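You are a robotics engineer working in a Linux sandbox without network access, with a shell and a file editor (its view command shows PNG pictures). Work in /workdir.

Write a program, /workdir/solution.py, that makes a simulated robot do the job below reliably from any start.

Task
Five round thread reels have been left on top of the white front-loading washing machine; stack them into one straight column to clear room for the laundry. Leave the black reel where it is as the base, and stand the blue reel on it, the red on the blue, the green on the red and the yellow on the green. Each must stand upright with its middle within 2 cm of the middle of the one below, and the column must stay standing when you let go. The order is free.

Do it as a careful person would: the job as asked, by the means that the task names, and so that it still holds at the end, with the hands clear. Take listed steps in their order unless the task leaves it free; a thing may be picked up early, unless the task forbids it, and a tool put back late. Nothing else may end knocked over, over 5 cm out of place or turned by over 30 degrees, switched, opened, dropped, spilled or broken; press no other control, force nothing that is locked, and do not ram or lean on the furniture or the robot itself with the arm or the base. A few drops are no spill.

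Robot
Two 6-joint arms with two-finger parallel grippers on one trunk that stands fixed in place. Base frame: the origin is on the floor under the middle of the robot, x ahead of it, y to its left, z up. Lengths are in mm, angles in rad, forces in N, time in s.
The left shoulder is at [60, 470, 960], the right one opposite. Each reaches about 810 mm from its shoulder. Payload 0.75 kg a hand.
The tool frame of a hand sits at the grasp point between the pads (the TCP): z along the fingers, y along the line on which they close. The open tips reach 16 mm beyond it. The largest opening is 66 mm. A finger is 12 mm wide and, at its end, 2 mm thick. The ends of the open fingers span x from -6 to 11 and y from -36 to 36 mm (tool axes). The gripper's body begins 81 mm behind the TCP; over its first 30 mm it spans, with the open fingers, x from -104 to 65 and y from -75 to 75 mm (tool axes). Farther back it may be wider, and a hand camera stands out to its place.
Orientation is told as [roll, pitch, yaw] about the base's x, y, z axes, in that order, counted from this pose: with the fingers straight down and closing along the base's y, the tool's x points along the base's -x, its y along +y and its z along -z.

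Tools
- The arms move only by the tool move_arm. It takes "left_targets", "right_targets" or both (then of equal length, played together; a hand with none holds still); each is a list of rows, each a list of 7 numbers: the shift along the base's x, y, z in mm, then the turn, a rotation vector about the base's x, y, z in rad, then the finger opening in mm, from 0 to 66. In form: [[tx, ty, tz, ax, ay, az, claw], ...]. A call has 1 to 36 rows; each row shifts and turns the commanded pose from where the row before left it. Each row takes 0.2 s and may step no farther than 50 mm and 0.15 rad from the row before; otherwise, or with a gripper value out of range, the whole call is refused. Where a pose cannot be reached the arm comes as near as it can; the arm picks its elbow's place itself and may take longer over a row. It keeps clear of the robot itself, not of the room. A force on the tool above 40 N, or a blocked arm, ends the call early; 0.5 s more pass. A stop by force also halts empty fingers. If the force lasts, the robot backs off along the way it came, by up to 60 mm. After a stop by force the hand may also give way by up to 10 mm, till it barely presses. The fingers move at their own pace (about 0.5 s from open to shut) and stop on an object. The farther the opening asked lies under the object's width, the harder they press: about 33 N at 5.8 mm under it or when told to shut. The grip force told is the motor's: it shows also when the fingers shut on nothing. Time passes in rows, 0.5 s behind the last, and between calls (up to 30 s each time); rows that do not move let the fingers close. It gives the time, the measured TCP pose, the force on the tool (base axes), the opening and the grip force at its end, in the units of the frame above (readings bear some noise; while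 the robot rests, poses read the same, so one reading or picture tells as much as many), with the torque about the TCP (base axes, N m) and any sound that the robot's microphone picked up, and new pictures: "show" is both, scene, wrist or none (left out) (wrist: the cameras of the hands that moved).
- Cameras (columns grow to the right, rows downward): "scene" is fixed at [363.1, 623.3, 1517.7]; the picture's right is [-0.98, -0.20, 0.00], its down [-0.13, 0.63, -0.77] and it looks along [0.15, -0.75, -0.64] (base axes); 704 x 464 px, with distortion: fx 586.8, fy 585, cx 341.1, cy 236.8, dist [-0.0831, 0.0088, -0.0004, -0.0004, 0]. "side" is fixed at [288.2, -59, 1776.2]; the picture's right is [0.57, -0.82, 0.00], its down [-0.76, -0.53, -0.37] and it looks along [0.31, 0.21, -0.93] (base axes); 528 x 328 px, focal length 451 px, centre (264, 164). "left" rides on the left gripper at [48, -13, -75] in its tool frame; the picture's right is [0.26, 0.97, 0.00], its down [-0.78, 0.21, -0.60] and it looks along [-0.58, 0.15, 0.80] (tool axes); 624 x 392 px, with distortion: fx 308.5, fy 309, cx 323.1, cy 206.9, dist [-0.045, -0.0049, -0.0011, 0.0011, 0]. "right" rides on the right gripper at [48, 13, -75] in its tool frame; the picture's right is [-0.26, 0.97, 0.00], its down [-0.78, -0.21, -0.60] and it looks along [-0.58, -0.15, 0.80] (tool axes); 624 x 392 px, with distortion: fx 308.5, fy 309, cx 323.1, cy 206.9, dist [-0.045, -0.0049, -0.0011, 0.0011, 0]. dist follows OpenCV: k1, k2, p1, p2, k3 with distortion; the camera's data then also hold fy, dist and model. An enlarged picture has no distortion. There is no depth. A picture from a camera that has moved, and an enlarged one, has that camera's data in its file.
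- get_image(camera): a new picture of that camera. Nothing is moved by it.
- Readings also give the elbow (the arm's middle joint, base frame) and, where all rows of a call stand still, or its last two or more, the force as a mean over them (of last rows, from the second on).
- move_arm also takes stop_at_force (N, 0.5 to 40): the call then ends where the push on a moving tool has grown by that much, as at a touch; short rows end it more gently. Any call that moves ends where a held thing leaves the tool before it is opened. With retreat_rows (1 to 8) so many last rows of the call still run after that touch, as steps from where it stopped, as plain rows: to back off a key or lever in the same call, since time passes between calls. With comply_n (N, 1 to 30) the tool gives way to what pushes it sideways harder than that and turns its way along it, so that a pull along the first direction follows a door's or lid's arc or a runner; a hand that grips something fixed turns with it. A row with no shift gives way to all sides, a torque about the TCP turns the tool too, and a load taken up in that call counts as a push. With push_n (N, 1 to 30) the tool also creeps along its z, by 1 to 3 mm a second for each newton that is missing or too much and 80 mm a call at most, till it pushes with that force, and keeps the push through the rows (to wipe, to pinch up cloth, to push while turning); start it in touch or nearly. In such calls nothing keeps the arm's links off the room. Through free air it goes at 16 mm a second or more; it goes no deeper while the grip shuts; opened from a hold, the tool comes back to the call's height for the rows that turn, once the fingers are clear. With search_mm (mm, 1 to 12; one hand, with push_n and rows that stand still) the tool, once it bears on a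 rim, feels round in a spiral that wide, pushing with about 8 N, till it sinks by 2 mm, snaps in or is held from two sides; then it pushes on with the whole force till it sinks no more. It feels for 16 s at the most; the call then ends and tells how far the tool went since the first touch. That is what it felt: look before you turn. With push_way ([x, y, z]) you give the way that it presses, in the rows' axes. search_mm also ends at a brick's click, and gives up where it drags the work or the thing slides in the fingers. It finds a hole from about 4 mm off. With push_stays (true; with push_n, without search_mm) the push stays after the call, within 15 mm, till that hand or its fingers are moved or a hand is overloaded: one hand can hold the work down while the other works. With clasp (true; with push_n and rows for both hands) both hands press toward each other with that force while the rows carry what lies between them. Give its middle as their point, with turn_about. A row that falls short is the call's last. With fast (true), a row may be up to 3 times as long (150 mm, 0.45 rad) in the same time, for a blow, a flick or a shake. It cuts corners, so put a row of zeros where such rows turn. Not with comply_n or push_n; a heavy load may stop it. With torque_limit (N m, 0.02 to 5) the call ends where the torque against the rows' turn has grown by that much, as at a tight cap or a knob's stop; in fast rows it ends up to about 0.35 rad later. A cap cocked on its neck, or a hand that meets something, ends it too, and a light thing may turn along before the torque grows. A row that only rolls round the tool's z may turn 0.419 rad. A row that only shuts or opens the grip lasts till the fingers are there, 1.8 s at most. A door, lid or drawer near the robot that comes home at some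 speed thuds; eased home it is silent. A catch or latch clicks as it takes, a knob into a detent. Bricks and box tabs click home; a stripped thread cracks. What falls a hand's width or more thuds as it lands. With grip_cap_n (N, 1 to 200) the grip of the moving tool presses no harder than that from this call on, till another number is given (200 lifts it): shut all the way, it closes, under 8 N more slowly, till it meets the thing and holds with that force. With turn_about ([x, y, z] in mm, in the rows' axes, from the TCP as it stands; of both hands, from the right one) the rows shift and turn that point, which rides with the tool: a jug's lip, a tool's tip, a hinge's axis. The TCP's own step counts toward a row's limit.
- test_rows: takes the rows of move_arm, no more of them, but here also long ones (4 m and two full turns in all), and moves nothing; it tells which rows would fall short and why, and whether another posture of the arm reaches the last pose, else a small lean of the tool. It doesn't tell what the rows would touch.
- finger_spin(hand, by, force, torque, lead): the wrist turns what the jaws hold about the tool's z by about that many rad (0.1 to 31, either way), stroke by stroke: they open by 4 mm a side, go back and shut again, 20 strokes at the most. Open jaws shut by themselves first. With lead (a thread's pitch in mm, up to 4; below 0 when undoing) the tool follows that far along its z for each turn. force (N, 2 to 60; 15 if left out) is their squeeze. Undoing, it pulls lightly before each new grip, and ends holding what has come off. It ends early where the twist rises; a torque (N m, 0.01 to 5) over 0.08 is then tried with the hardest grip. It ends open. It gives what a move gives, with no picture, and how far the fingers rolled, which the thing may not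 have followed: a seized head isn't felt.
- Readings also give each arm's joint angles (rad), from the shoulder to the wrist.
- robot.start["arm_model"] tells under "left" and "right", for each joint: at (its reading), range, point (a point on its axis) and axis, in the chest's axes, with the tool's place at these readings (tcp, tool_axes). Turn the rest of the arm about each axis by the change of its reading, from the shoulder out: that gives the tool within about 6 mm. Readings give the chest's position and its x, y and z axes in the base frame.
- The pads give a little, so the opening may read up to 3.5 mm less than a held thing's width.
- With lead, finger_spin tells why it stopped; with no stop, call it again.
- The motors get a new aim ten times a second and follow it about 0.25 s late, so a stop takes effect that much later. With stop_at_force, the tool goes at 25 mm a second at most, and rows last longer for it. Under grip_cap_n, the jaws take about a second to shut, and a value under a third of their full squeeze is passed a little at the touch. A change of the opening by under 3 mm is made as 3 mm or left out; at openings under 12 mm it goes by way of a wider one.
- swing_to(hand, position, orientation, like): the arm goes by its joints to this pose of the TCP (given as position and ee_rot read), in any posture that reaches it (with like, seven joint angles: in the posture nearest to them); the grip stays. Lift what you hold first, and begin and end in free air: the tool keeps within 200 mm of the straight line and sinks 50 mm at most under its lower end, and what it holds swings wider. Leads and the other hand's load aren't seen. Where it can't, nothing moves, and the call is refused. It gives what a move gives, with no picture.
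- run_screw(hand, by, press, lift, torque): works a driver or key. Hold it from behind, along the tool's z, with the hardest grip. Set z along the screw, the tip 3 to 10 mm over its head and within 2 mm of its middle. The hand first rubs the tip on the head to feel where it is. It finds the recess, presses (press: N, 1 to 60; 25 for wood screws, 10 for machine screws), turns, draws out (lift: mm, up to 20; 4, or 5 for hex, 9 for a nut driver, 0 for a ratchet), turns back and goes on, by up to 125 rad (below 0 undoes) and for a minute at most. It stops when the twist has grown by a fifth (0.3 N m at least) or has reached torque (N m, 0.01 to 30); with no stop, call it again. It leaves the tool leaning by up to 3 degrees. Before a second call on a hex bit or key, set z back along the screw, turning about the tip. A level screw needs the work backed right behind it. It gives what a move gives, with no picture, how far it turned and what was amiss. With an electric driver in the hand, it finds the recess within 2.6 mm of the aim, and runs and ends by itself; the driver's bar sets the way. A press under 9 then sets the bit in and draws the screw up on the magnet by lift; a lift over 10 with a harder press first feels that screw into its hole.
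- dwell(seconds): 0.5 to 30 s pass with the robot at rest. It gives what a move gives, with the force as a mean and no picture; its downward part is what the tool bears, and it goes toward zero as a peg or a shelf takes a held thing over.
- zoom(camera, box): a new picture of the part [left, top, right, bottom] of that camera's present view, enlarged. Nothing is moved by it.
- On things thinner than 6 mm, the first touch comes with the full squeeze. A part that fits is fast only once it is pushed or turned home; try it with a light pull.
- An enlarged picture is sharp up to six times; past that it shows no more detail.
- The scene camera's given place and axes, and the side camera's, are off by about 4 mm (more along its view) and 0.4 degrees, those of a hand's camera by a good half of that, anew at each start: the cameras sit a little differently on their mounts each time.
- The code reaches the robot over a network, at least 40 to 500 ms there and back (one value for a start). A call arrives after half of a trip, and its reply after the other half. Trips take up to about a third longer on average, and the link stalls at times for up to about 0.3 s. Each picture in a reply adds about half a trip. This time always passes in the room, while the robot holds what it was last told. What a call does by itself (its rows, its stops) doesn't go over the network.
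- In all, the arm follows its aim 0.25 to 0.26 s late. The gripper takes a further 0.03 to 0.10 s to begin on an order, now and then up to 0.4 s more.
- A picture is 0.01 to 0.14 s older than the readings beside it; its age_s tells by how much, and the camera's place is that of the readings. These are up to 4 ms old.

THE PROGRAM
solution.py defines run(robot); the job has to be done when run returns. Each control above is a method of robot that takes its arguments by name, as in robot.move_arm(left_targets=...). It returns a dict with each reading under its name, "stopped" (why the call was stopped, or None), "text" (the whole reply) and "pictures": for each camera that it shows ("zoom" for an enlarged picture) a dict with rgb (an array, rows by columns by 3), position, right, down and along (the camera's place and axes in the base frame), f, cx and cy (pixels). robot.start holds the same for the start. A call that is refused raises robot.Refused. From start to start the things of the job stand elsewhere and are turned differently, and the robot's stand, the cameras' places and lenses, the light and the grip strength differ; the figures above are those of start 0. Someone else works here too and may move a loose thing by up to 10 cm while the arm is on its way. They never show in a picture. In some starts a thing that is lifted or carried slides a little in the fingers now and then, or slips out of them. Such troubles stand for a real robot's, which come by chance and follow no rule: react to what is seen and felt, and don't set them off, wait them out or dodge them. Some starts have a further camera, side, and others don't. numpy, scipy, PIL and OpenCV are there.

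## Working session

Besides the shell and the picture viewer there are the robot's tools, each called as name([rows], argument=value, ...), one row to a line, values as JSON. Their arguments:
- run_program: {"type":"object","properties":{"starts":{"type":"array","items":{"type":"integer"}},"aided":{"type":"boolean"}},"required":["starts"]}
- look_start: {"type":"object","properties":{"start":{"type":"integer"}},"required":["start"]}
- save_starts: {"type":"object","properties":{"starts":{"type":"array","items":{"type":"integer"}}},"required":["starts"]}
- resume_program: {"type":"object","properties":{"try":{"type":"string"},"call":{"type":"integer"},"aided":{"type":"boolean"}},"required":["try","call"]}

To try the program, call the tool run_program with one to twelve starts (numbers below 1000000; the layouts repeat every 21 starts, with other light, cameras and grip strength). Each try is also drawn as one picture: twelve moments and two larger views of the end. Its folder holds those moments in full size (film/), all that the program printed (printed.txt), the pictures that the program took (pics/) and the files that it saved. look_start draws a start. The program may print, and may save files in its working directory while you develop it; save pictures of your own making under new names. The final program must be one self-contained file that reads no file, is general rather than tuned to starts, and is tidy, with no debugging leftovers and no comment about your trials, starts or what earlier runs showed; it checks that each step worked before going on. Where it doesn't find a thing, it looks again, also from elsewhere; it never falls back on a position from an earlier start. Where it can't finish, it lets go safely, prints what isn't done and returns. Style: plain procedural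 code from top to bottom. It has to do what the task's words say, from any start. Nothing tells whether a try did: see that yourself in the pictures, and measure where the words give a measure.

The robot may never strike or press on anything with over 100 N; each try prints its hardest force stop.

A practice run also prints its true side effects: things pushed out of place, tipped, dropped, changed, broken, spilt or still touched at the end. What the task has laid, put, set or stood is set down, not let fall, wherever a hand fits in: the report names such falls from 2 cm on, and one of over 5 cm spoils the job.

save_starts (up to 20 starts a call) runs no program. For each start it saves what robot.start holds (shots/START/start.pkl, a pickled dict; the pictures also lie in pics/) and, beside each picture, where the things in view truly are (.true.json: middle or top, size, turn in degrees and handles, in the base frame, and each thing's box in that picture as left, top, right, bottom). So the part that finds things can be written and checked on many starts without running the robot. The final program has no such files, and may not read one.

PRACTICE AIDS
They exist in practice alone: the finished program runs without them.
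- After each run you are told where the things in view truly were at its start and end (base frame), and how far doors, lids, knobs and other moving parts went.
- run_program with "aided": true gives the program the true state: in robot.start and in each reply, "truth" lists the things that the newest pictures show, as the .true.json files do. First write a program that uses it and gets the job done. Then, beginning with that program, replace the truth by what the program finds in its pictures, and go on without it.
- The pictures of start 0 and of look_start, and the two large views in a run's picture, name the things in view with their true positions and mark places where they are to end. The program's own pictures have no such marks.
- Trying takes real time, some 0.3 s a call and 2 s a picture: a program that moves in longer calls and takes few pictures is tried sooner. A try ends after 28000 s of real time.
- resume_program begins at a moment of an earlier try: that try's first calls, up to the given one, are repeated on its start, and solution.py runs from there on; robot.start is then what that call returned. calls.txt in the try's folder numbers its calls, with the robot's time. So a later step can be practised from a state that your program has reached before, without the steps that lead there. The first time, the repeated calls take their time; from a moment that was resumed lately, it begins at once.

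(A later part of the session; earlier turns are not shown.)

run_program(starts=[952332,750452,899455,791992,526129,345260,217970,73468,642922,895260,647654])

```text
start 952332: the program ran to its end; ended at 426 s after 272 calls; force stops 0; side effects: none; picture: runs/032_start952332/film.png
truly, at the start (base frame, mm): thread reel middle [471.0, 112.0, 877.0], turned 169.0 degrees; thread reel middle [548.0, 38.0, 877.0], turned -142.0 degrees; thread reel middle [467.0, -200.0, 877.0], turned -2.0 degrees; thread reel middle [599.0, 99.0, 877.0], turned -86.0 degrees; thread reel middle [601.0, -202.0, 877.0], turned 107.0 degrees; cork middle [421.0, -250.0, 865.0], turned -90.0 degrees; washing machine power button middle [380.0, -180.0, 760.0], slid to -0.0 (shut 0.0, open 2.0); washing machine program dial middle [372.0, -25.0, 776.0], turned to 0.0 degrees (shut 0.0, open 315.0); washing machine start button middle [380.0, -285.0, 760.0], slid to -0.0 (shut 0.0, open 2.0); washing machine soap drawer middle [463.0, 155.0, 770.0], slid to 0.0 (shut 0.0, open 200.0)
truly, at the end (base frame, mm): thread reel middle [548.0, 37.0, 932.0], turned -154.0 degrees; thread reel middle [548.0, 38.0, 877.0], turned -142.0 degrees; thread reel middle [547.0, 38.0, 987.0], turned 1.0 degrees; thread reel middle [549.0, 38.0, 1042.0], turned -75.0 degrees; thread reel middle [548.0, 39.0, 1097.0], turned 117.0 degrees; cork middle [421.0, -250.0, 865.0], turned -90.0 degrees; washing machine power button middle [380.0, -180.0, 760.0], slid to -0.0 (shut 0.0, open 2.0); washing machine program dial middle [372.0, -25.0, 776.0], turned to 0.0 degrees (shut 0.0, open 315.0); washing machine start button middle [380.0, -285.0, 760.0], slid to -0.0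 (shut 0.0, open 2.0); washing machine soap drawer middle [463.0, 155.0, 770.0], slid to 0.0 (shut 0.0, open 200.0)
truly, parts that move: washing machine power button slides from 0 (shut) to 2 (open) mm: -0 at the start, -0 to -0 on the way, -0 at the end; washing machine program dial turns from 0 (shut) to 315 (open) degrees: 0 at the start, 0 to 0 on the way, 0 at the end; washing machine start button slides from 0 (shut) to 2 (open) mm: -0 at the start, -0 to -0 on the way, -0 at the end; washing machine soap drawer slides from 0 (shut) to 200 (open) mm: 0 at the start, 0 to 0 on the way, 0 at the end; washing machine door turns from 0 (shut) to 130 (open) degrees: 0 at the start, 0 to 0 on the way, 0 at the end; spin dryer lid turns from 0 (shut) to 92 (open) degrees: -0 at the start, -0 to -0 on the way, -0 at the end
done: the five reels stand in one column

start 750452: the program ran to its end; ended at 573 s after 276 calls; force stops 0; side effects: none; picture: runs/032_start750452/film.png
truly, at the start (base frame, mm): thread reel middle [521.0, 105.0, 877.0], turned -92.0 degrees; thread reel middle [586.0, 52.0, 877.0], turned 163.0 degrees; thread reel middle [529.0, -101.0, 877.0], turned -162.0 degrees; thread reel middle [638.0, 137.0, 877.0], turned 139.0 degrees; thread reel middle [648.0, -138.0, 877.0], turned -157.0 degrees; washing machine program dial middle [372.0, -125.0, 776.0], turned to 0.0 degrees (shut 0.0, open 315.0); cork middle [480.0, -259.0, 865.0], turned -90.0 degrees; washing machine power button middle [380.0, -280.0, 760.0], slid to -0.0 (shut 0.0, open 2.0); washing machine soap drawer middle [463.0, 55.0, 770.0], slid to 0.0 (shut 0.0, open 200.0); washing machine start button middle [380.0, -385.0, 760.0], slid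 to -0.0 (shut 0.0, open 2.0)
truly, at the end (base frame, mm): thread reel middle [584.0, 52.0, 932.0], turned -48.0 degrees; thread reel middle [586.0, 52.0, 877.0], turned 163.0 degrees; thread reel middle [582.0, 52.0, 987.0], turned -148.0 degrees; thread reel middle [582.0, 50.0, 1042.0], turned 153.0 degrees; thread reel middle [583.0, 49.0, 1097.0], turned -169.0 degrees; washing machine program dial middle [372.0, -125.0, 776.0], turned to 0.0 degrees (shut 0.0, open 315.0); cork middle [480.0, -259.0, 865.0], turned -90.0 degrees; washing machine power button middle [380.0, -280.0, 760.0], slid to -0.0 (shut 0.0, open 2.0); washing machine soap drawer middle [463.0, 55.0, 770.0], slid to 0.0 (shut 0.0, open 200.0); washing machine start button middle [380.0, -385.0, 760.0], slid to -0.0 (shut 0.0, open 2.0)
truly, parts that move: washing machine program dial turns from 0 (shut) to 315 (open) degrees: 0 at the start, 0 to 0 on the way, 0 at the end; washing machine power button slides from 0 (shut) to 2 (open) mm: -0 at the start, -0 to -0 on the way, -0 at the end; washing machine soap drawer slides from 0 (shut) to 200 (open) mm: 0 at the start, 0 to 0 on the way, 0 at the end; washing machine start button slides from 0 (shut) to 2 (open) mm: -0 at the start, -0 to -0 on the way, -0 at the end; spin dryer lid turns from 0 (shut) to 92 (open) degrees: -0 at the start, -0 to -0 on the way, -0 at the end; spin dryer lock lever turns from 0 (shut) to 60 (open) degrees: -0 at the start, -0 to -0 on the way, -0 at the end; spin dryer power switch turns from 0 (shut) to 60 (open) degrees: -0 at the start, -0 to -0 on the way, -0 at the end; extractor shutter lever turns from 0 (shut) to 60 (open) degrees: -0 at the start, -0 to -0 on the way, -0 at the end
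done: the five reels stand in one column

start 899455: the program ran to its end; ended at 348 s after 212 calls; force stops 0; side effects: none; picture: runs/032_start899455/film.png
truly, at the start (base frame, mm): thread reel middle [487.0, 111.0, 877.0], turned 65.0 degrees; thread reel middle [542.0, 34.0, 877.0], turned -104.0 degrees; thread reel middle [483.0, -156.0, 877.0], turned 44.0 degrees; thread reel middle [590.0, 139.0, 877.0], turned -75.0 degrees; thread reel middle [604.0, -168.0, 877.0], turned -24.0 degrees; cork middle [415.0, -250.0, 865.0], turned -90.0 degrees; washing machine program dial middle [372.0, -25.0, 776.0], turned to 0.0 degrees (shut 0.0, open 315.0); washing machine soap drawer middle [463.0, 155.0, 770.0], slid to 0.0 (shut 0.0, open 200.0); washing machine power button middle [380.0, -180.0, 760.0], slid to -0.0 (shut 0.0, open 2.0); washing machine start button middle [380.0, -285.0, 760.0], slid to -0.0 (shut 0.0, open 2.0)
truly, at the end (base frame, mm): thread reel middle [540.0, 35.0, 932.0], turned 62.0 degrees; thread reel middle [542.0, 34.0, 877.0], turned -104.0 degrees; thread reel middle [543.0, 35.0, 987.0], turned 84.0 degrees; thread reel middle [544.0, 33.0, 1042.0], turned -56.0 degrees; thread reel middle [544.0, 34.0, 1097.0], turned 14.0 degrees; cork middle [415.0, -250.0, 865.0], turned -90.0 degrees; washing machine program dial middle [372.0, -25.0, 776.0], turned to 0.0 degrees (shut 0.0, open 315.0); washing machine soap drawer middle [463.0, 155.0, 770.0], slid to 0.0 (shut 0.0, open 200.0); washing machine power button middle [380.0, -180.0, 760.0], slid to -0.0 (shut 0.0, open 2.0); washing machine start button middle [380.0, -285.0, 760.0], slid to -0.0 (shut 0.0, open 2.0)
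truly, parts that move: washing machine program dial turns from 0 (shut) to 315 (open) degrees: 0 at the start, 0 to 0 on the way, 0 at the end; washing machine soap drawer slides from 0 (shut) to 200 (open) mm: 0 at the start, 0 to 0 on the way, 0 at the end; washing machine power button slides from 0 (shut) to 2 (open) mm: -0 at the start, -0 to -0 on the way, -0 at the end; washing machine start button slides from 0 (shut) to 2 (open) mm: -0 at the start, -0 to -0 on the way, -0 at the end; spin dryer lid turns from 0 (shut) to 92 (open) degrees: -0 at the start, -0 to -0 on the way, -0 at the end; spin dryer power switch turns from 0 (shut) to 60 (open) degrees: -0 at the start, -0 to -0 on the way, -0 at the end
done: the five reels stand in one column

start 791992: the program ran to its end; ended at 407 s after 225 calls; force stops 0; side effects: none; picture: runs/032_start791992/film.png
truly, at the start (base frame, mm): thread reel middle [516.0, 137.0, 877.0], turned -106.0 degrees; thread reel middle [572.0, 13.0, 877.0], turned 96.0 degrees; thread reel middle [498.0, -141.0, 877.0], turned 19.0 degrees; thread reel middle [620.0, 110.0, 877.0], turned 117.0 degrees; thread reel middle [623.0, -161.0, 877.0], turned 123.0 degrees; cork middle [465.0, -250.0, 865.0], turned -90.0 degrees; washing machine power button middle [430.0, -180.0, 760.0], slid to -0.0 (shut 0.0, open 2.0); washing machine program dial middle [422.0, -25.0, 776.0], turned to 0.0 degrees (shut 0.0, open 315.0); washing machine start button middle [430.0, -285.0, 760.0], slid to -0.0 (shut 0.0, open 2.0)
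truly, at the end (base frame, mm): thread reel middle [572.0, 12.0, 932.0], turned -76.0 degrees; thread reel middle [572.0, 13.0, 877.0], turned 96.0 degrees; thread reel middle [573.0, 11.0, 987.0], turned 54.0 degrees; thread reel middle [573.0, 9.0, 1042.0], turned 127.0 degrees; thread reel middle [574.0, 10.0, 1097.0], turned 170.0 degrees; cork middle [465.0, -250.0, 865.0], turned -90.0 degrees; washing machine power button middle [430.0, -180.0, 760.0], slid to -0.0 (shut 0.0, open 2.0); washing machine program dial middle [422.0, -25.0, 776.0], turned to 0.0 degrees (shut 0.0, open 315.0); washing machine start button middle [430.0, -285.0, 760.0], slid to -0.0 (shut 0.0, open 2.0)
truly, parts that move: washing machine power button slides from 0 (shut) to 2 (open) mm: -0 at the start, -0 to -0 on the way, -0 at the end; washing machine program dial turns from 0 (shut) to 315 (open) degrees: 0 at the start, 0 to 0 on the way, 0 at the end; washing machine start button slides from 0 (shut) to 2 (open) mm: -0 at the start, -0 to -0 on the way, -0 at the end; washing machine soap drawer slides from 0 (shut) to 200 (open) mm: 0 at the start, 0 to 0 on the way, 0 at the end; spin dryer lid turns from 0 (shut) to 92 (open) degrees: -0 at the start, -0 to -0 on the way, -0 at the end; spin dryer power switch turns from 0 (shut) to 60 (open) degrees: -0 at the start, -0 to -0 on the way, -0 at the end; extractor fan power switch turns from 0 (shut) to 60 (open) degrees: -0 at the start, -0 to -0 on the way, -0 at the end; extractor shutter lever turns from 0 (shut) to 60 (open) degrees: -0 at the start, -0 to -0 on the way, -0 at the end
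done: the five reels stand in one column

start 526129: the program ran to its end; ended at 432 s after 220 calls; force stops 0; side effects: none; picture: runs/032_start526129/film.png
truly, at the start (base frame, mm): thread reel middle [465.0, 26.0, 877.0], turned 149.0 degrees; thread reel middle [551.0, -103.0, 877.0], turned 50.0 degrees; thread reel middle [469.0, -208.0, 877.0], turned -68.0 degrees; thread reel middle [567.0, 60.0, 877.0], turned -90.0 degrees; thread reel middle [575.0, -179.0, 877.0], turned 84.0 degrees; cork middle [397.0, -300.0, 865.0], turned -90.0 degrees; washing machine program dial middle [372.0, -75.0, 776.0], turned to 0.0 degrees (shut 0.0, open 315.0); washing machine power button middle [380.0, -230.0, 760.0], slid to -0.0 (shut 0.0, open 2.0); washing machine soap drawer middle [463.0, 106.0, 770.0], slid to 0.0 (shut 0.0, open 200.0); washing machine start button middle [380.0, -335.0, 760.0], slid to -0.0 (shut 0.0, open 2.0)
truly, at the end (base frame, mm): thread reel middle [549.0, -103.0, 932.0], turned 136.0 degrees; thread reel middle [551.0, -103.0, 877.0], turned 50.0 degrees; thread reel middle [551.0, -103.0, 987.0], turned -33.0 degrees; thread reel middle [551.0, -104.0, 1042.0], turned -97.0 degrees; thread reel middle [552.0, -104.0, 1097.0], turned 64.0 degrees; cork middle [397.0, -300.0, 865.0], turned -90.0 degrees; washing machine program dial middle [372.0, -75.0, 776.0], turned to 0.0 degrees (shut 0.0, open 315.0); washing machine power button middle [380.0, -230.0, 760.0], slid to -0.0 (shut 0.0, open 2.0); washing machine soap drawer middle [463.0, 106.0, 770.0], slid to 0.0 (shut 0.0, open 200.0); washing machine start button middle [380.0, -335.0, 760.0], slid to -0.0 (shut 0.0, open 2.0)
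truly, parts that move: washing machine program dial turns from 0 (shut) to 315 (open) degrees: 0 at the start, 0 to 0 on the way, 0 at the end; washing machine power button slides from 0 (shut) to 2 (open) mm: -0 at the start, -0 to -0 on the way, -0 at the end; washing machine soap drawer slides from 0 (shut) to 200 (open) mm: 0 at the start, 0 to 0 on the way, 0 at the end; washing machine start button slides from 0 (shut) to 2 (open) mm: -0 at the start, -0 to -0 on the way, -0 at the end
done: the five reels stand in one column

start 345260: the program ran to its end; ended at 731 s after 388 calls; force stops 0; side effects: none; picture: runs/032_start345260/film.png
truly, at the start (base frame, mm): thread reel middle [562.0, 168.0, 877.0], turned -173.0 degrees; thread reel middle [642.0, -32.0, 877.0], turned 107.0 degrees; thread reel middle [574.0, -97.0, 877.0], turned 49.0 degrees; thread reel middle [709.0, 159.0, 877.0], turned -85.0 degrees; thread reel middle [690.0, -83.0, 877.0], turned 2.0 degrees; cork middle [530.0, -148.0, 865.0], turned -90.0 degrees; washing machine power button middle [430.0, -130.0, 760.0], slid to -0.0 (shut 0.0, open 2.0); washing machine program dial middle [422.0, 25.0, 776.0], turned to 0.0 degrees (shut 0.0, open 315.0); washing machine start button middle [430.0, -235.0, 760.0], slid to -0.0 (shut 0.0, open 2.0)
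truly, at the end (base frame, mm): thread reel middle [647.0, -29.0, 932.0], turned -159.0 degrees; thread reel middle [642.0, -32.0, 877.0], turned 107.0 degrees; thread reel middle [647.0, -29.0, 987.0], turned 52.0 degrees; thread reel middle [647.0, -25.0, 1042.0], turned -106.0 degrees; thread reel middle [650.0, -24.0, 1097.0], turned -10.0 degrees; cork middle [530.0, -148.0, 865.0], turned -90.0 degrees; washing machine power button middle [430.0, -130.0, 760.0], slid to -0.0 (shut 0.0, open 2.0); washing machine program dial middle [422.0, 25.0, 776.0], turned to 0.0 degrees (shut 0.0, open 315.0); washing machine start button middle [430.0, -235.0, 760.0], slid to -0.0 (shut 0.0, open 2.0)
truly, parts that move: washing machine power button slides from 0 (shut) to 2 (open) mm: -0 at the start, -0 to -0 on the way, -0 at the end; washing machine program dial turns from 0 (shut) to 315 (open) degrees: 0 at the start, 0 to 0 on the way, 0 at the end; washing machine start button slides from 0 (shut) to 2 (open) mm: -0 at the start, -0 to -0 on the way, -0 at the end; washing machine soap drawer slides from 0 (shut) to 200 (open) mm: 0 at the start, 0 to 0 on the way, 0 at the end; spin dryer power switch turns from 0 (shut) to 60 (open) degrees: -0 at the start, -0 to -0 on the way, -0 at the end
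done: the five reels stand in one column

start 217970: the program ran to its end; ended at 491 s after 302 calls; force stops 1, the hardest at 40 N; side effects: none; picture: runs/032_start217970/film.png
truly, at the start (base frame, mm): thread reel middle [505.0, 157.0, 877.0], turned -129.0 degrees; thread reel middle [581.0, 66.0, 877.0], turned 16.0 degrees; thread reel middle [521.0, -57.0, 877.0], turned 88.0 degrees; thread reel middle [632.0, 178.0, 877.0], turned 54.0 degrees; thread reel middle [627.0, -48.0, 877.0], turned -12.0 degrees; cork middle [480.0, -175.0, 865.0], turned -90.0 degrees; washing machine program dial middle [372.0, -75.0, 776.0], turned to 0.0 degrees (shut 0.0, open 315.0); washing machine soap drawer middle [463.0, 106.0, 770.0], slid to 0.0 (shut 0.0, open 200.0); washing machine power button middle [380.0, -230.0, 760.0], slid to -0.0 (shut 0.0, open 2.0); washing machine start button middle [380.0, -335.0, 760.0], slid to -0.0 (shut 0.0, open 2.0)
truly, at the end (base frame, mm): thread reel middle [580.0, 66.0, 932.0], turned -110.0 degrees; thread reel middle [581.0, 66.0, 877.0], turned 16.0 degrees; thread reel middle [580.0, 64.0, 987.0], turned 91.0 degrees; thread reel middle [581.0, 63.0, 1042.0], turned 17.0 degrees; thread reel middle [582.0, 62.0, 1097.0], turned -1.0 degrees; cork middle [480.0, -175.0, 865.0], turned -90.0 degrees; washing machine program dial middle [372.0, -75.0, 776.0], turned to 0.0 degrees (shut 0.0, open 315.0); washing machine soap drawer middle [463.0, 106.0, 770.0], slid to 0.0 (shut 0.0, open 200.0); washing machine power button middle [380.0, -230.0, 760.0], slid to -0.0 (shut 0.0, open 2.0); washing machine start button middle [380.0, -335.0, 760.0], slid to -0.0 (shut 0.0, open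 2.0)
truly, parts that move: washing machine program dial turns from 0 (shut) to 315 (open) degrees: 0 at the start, 0 to 0 on the way, 0 at the end; washing machine soap drawer slides from 0 (shut) to 200 (open) mm: 0 at the start, 0 to 0 on the way, 0 at the end; washing machine power button slides from 0 (shut) to 2 (open) mm: -0 at the start, -0 to -0 on the way, -0 at the end; washing machine start button slides from 0 (shut) to 2 (open) mm: -0 at the start, -0 to -0 on the way, -0 at the end; spin dryer lid turns from 0 (shut) to 92 (open) degrees: -0 at the start, -0 to -0 on the way, -0 at the end; spin dryer lock lever turns from 0 (shut) to 60 (open) degrees: -0 at the start, -0 to -0 on the way, -0 at the end; spin dryer power switch turns from 0 (shut) to 60 (open) degrees: -0 at the start, -0 to -0 on the way, -0 at the end
the left arm was stopped: stopped in row 6 (left hand): the force on the tool passed its limit at 40 N (the readings are from after the stop); the commanded pose is now the measured one
done: the five reels stand in one column

start 73468: the program ran to its end; ended at 572 s after 316 calls; force stops 0; side effects: none; picture: runs/032_start73468/film.png
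truly, at the start (base frame, mm): thread reel middle [546.0, 191.0, 877.0], turned -48.0 degrees; thread reel middle [594.0, 127.0, 877.0], turned -176.0 degrees; thread reel middle [540.0, -106.0, 877.0], turned 47.0 degrees; thread reel middle [649.0, 171.0, 877.0], turned 119.0 degrees; thread reel middle [644.0, -91.0, 877.0], turned 108.0 degrees; washing machine program dial middle [372.0, -25.0, 776.0], turned to 0.0 degrees (shut 0.0, open 315.0); cork middle [480.0, -209.0, 865.0], turned -90.0 degrees; washing machine power button middle [380.0, -180.0, 760.0], slid to -0.0 (shut 0.0, open 2.0); washing machine soap drawer middle [463.0, 156.0, 770.0], slid to 0.0 (shut 0.0, open 200.0); washing machine start button middle [380.0, -285.0, 760.0], slid to -0.0 (shut 0.0, open 2.0)
truly, at the end (base frame, mm): thread reel middle [596.0, 126.0, 932.0], turned -12.0 degrees; thread reel middle [594.0, 127.0, 877.0], turned -176.0 degrees; thread reel middle [596.0, 125.0, 987.0], turned 68.0 degrees; thread reel middle [596.0, 126.0, 1042.0], turned 152.0 degrees; thread reel middle [597.0, 128.0, 1097.0], turned 117.0 degrees; washing machine program dial middle [372.0, -25.0, 776.0], turned to 0.0 degrees (shut 0.0, open 315.0); cork middle [480.0, -209.0, 865.0], turned -90.0 degrees; washing machine power button middle [380.0, -180.0, 760.0], slid to -0.0 (shut 0.0, open 2.0); washing machine soap drawer middle [463.0, 156.0, 770.0], slid to 0.0 (shut 0.0, open 200.0); washing machine start button middle [380.0, -285.0, 760.0], slid to -0.0 (shut 0.0, open 2.0)
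truly, parts that move: washing machine program dial turns from 0 (shut) to 315 (open) degrees: 0 at the start, 0 to 0 on the way, 0 at the end; washing machine power button slides from 0 (shut) to 2 (open) mm: -0 at the start, -0 to -0 on the way, -0 at the end; washing machine soap drawer slides from 0 (shut) to 200 (open) mm: 0 at the start, 0 to 0 on the way, 0 at the end; washing machine start button slides from 0 (shut) to 2 (open) mm: -0 at the start, -0 to -0 on the way, -0 at the end; spin dryer lid turns from 0 (shut) to 92 (open) degrees: -0 at the start, -0 to -0 on the way, -0 at the end; spin dryer power switch turns from 0 (shut) to 60 (open) degrees: -0 at the start, -0 to -0 on the way, -0 at the end; spin dryer lock lever turns from 0 (shut) to 60 (open) degrees: -0 at the start, -0 to -0 on the way, -0 at the end
done: the five reels stand in one column

start 642922: the program ran to its end; ended at 458 s after 233 calls; force stops 0; side effects: none; picture: runs/032_start642922/film.png
truly, at the start (base frame, mm): thread reel middle [519.0, 114.0, 877.0], turned -74.0 degrees; thread reel middle [602.0, -3.0, 877.0], turned -70.0 degrees; thread reel middle [533.0, -128.0, 877.0], turned 74.0 degrees; thread reel middle [655.0, 108.0, 877.0], turned 53.0 degrees; thread reel middle [648.0, -162.0, 877.0], turned 151.0 degrees; cork middle [480.0, -207.0, 865.0], turned -90.0 degrees; washing machine program dial middle [372.0, -125.0, 776.0], turned to 0.0 degrees (shut 0.0, open 315.0); washing machine power button middle [380.0, -280.0, 760.0], slid to -0.0 (shut 0.0, open 2.0); washing machine soap drawer middle [463.0, 55.0, 770.0], slid to 0.0 (shut 0.0, open 200.0); washing machine start button middle [380.0, -385.0, 760.0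], slid to -0.0 (shut 0.0, open 2.0)
truly, at the end (base frame, mm): thread reel middle [602.0, -4.0, 932.0], turned -40.0 degrees; thread reel middle [602.0, -3.0, 877.0], turned -70.0 degrees; thread reel middle [601.0, -4.0, 987.0], turned 107.0 degrees; thread reel middle [603.0, -5.0, 1042.0], turned 22.0 degrees; thread reel middle [604.0, -7.0, 1097.0], turned 148.0 degrees; cork middle [480.0, -207.0, 865.0], turned -90.0 degrees; washing machine program dial middle [372.0, -125.0, 776.0], turned to 0.0 degrees (shut 0.0, open 315.0); washing machine power button middle [380.0, -280.0, 760.0], slid to -0.0 (shut 0.0, open 2.0); washing machine soap drawer middle [463.0, 55.0, 770.0], slid to 0.0 (shut 0.0, open 200.0); washing machine start button middle [380.0, -385.0, 760.0], slid to -0.0 (shut 0.0, open 2.0)
truly, parts that move: washing machine program dial turns from 0 (shut) to 315 (open) degrees: 0 at the start, 0 to 0 on the way, 0 at the end; washing machine power button slides from 0 (shut) to 2 (open) mm: -0 at the start, -0 to -0 on the way, -0 at the end; washing machine soap drawer slides from 0 (shut) to 200 (open) mm: 0 at the start, 0 to 0 on the way, 0 at the end; washing machine start button slides from 0 (shut) to 2 (open) mm: -0 at the start, -0 to -0 on the way, -0 at the end; spin dryer lid turns from 0 (shut) to 92 (open) degrees: -0 at the start, -0 to -0 on the way, -0 at the end; spin dryer lock lever turns from 0 (shut) to 60 (open) degrees: -0 at the start, -0 to -0 on the way, -0 at the end; spin dryer power switch turns from 0 (shut) to 60 (open) degrees: -0 at the start, -0 to -0 on the way, -0 at the end; extractor fan power switch turns from 0 (shut) to 60 (open) degrees: -0 at the start, -0 to -0 on the way, -0 at the end
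done: the five reels stand in one column

start 895260: the program ran to its end; ended at 442 s after 266 calls; force stops 0; side effects: none; picture: runs/032_start895260/film.png
truly, at the start (base frame, mm): thread reel middle [526.0, 75.0, 877.0], turned 11.0 degrees; thread reel middle [586.0, -94.0, 877.0], turned 173.0 degrees; thread reel middle [533.0, -168.0, 877.0], turned 121.0 degrees; thread reel middle [641.0, 104.0, 877.0], turned -147.0 degrees; thread reel middle [656.0, -167.0, 877.0], turned 75.0 degrees; cork middle [480.0, -296.0, 865.0], turned -90.0 degrees; washing machine program dial middle [372.0, -125.0, 776.0], turned to 0.0 degrees (shut 0.0, open 315.0); washing machine power button middle [380.0, -280.0, 760.0], slid to -0.0 (shut 0.0, open 2.0); washing machine start button middle [380.0, -385.0, 760.0], slid to -0.0 (shut 0.0, open 2.0); washing machine soap drawer middle [463.0, 56.0, 770.0], slid to 0.0 (shut 0.0, open 200.0)
truly, at the end (base frame, mm): thread reel middle [584.0, -95.0, 932.0], turned -14.0 degrees; thread reel middle [586.0, -94.0, 877.0], turned 173.0 degrees; thread reel middle [583.0, -96.0, 987.0], turned 154.0 degrees; thread reel middle [583.0, -99.0, 1042.0], turned -130.0 degrees; thread reel middle [585.0, -103.0, 1097.0], turned 62.0 degrees; cork middle [480.0, -296.0, 865.0], turned -90.0 degrees; washing machine program dial middle [372.0, -125.0, 776.0], turned to 0.0 degrees (shut 0.0, open 315.0); washing machine power button middle [380.0, -280.0, 760.0], slid to -0.0 (shut 0.0, open 2.0); washing machine start button middle [380.0, -385.0, 760.0], slid to -0.0 (shut 0.0, open 2.0); washing machine soap drawer middle [463.0, 56.0, 770.0], slid to 0.0 (shut 0.0, open 200.0)
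truly, parts that move: washing machine program dial turns from 0 (shut) to 315 (open) degrees: 0 at the start, 0 to 0 on the way, 0 at the end; washing machine power button slides from 0 (shut) to 2 (open) mm: -0 at the start, -0 to -0 on the way, -0 at the end; washing machine start button slides from 0 (shut) to 2 (open) mm: -0 at the start, -0 to -0 on the way, -0 at the end; washing machine soap drawer slides from 0 (shut) to 200 (open) mm: 0 at the start, 0 to 0 on the way, 0 at the end; spin dryer lid turns from 0 (shut) to 92 (open) degrees: -0 at the start, -0 to -0 on the way, -0 at the end; spin dryer power switch turns from 0 (shut) to 60 (open) degrees: -0 at the start, -0 to -0 on the way, -0 at the end; extractor shutter lever turns from 0 (shut) to 60 (open) degrees: -0 at the start, -0 to -0 on the way, -0 at the end
done: the five reels stand in one column

start 647654: the program ran to its end; ended at 521 s after 329 calls; force stops 0; side effects: none; picture: runs/032_start647654/film.png
truly, at the start (base frame, mm): thread reel middle [535.0, 143.0, 877.0], turned -48.0 degrees; thread reel middle [599.0, -97.0, 877.0], turned -9.0 degrees; thread reel middle [525.0, -164.0, 877.0], turned -137.0 degrees; thread reel middle [659.0, 135.0, 877.0], turned -11.0 degrees; thread reel middle [664.0, -128.0, 877.0], turned 58.0 degrees; cork middle [480.0, -214.0, 865.0], turned -90.0 degrees; washing machine power button middle [380.0, -180.0, 760.0], slid to -0.0 (shut 0.0, open 2.0); washing machine program dial middle [372.0, -25.0, 776.0], turned to 0.0 degrees (shut 0.0, open 315.0); washing machine start button middle [380.0, -285.0, 760.0], slid to -0.0 (shut 0.0, open 2.0); washing machine soap drawer middle [463.0, 156.0, 770.0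], slid to 0.0 (shut 0.0, open 200.0)
truly, at the end (base frame, mm): thread reel middle [601.0, -97.0, 932.0], turned -7.0 degrees; thread reel middle [598.0, -97.0, 877.0], turned -9.0 degrees; thread reel middle [600.0, -94.0, 987.0], turned -154.0 degrees; thread reel middle [600.0, -96.0, 1042.0], turned -35.0 degrees; thread reel middle [601.0, -103.0, 1097.0], turned 13.0 degrees; cork middle [480.0, -214.0, 865.0], turned -90.0 degrees; washing machine power button middle [380.0, -180.0, 760.0], slid to -0.0 (shut 0.0, open 2.0); washing machine program dial middle [372.0, -25.0, 776.0], turned to 0.0 degrees (shut 0.0, open 315.0); washing machine start button middle [380.0, -285.0, 760.0], slid to -0.0 (shut 0.0, open 2.0); washing machine soap drawer middle [463.0, 156.0, 770.0], slid to 0.0 (shut 0.0, open 200.0)
truly, parts that move: washing machine power button slides from 0 (shut) to 2 (open) mm: -0 at the start, -0 to -0 on the way, -0 at the end; washing machine program dial turns from 0 (shut) to 315 (open) degrees: 0 at the start, 0 to 0 on the way, 0 at the end; washing machine start button slides from 0 (shut) to 2 (open) mm: -0 at the start, -0 to -0 on the way, -0 at the end; washing machine soap drawer slides from 0 (shut) to 200 (open) mm: 0 at the start, 0 to 0 on the way, 0 at the end; spin dryer lid turns from 0 (shut) to 92 (open) degrees: -0 at the start, -0 to -0 on the way, -0 at the end
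done: the five reels stand in one column
```

```bash
cd /workdir; d=runs/032_start217970; grep -n -i -B4 -A5 -E "stop|force" $d/calls.txt | cut -c1-120 | head -30; ls $d/film; cat $d/printed.txt | cut -c1-200; tail -3 $d/calls.txt
```

```text
00_0s.png
01_25s.png
02_58s.png
03_92s.png
04_132s.png
05_178s.png
06_243s.png
07_309s.png
08_373s.png
09_419s.png
10_465s.png
11_491s.png
the left arm was stopped: stopped in row 6 (left hand): the force on the tool passed its limit at 40 N (the readings are from after the stop); the commanded pose is now the measured one
done: the five reels stand in one column
300 490.5 s zoom
301 490.8 s zoom
302 491.1 s zoom
```

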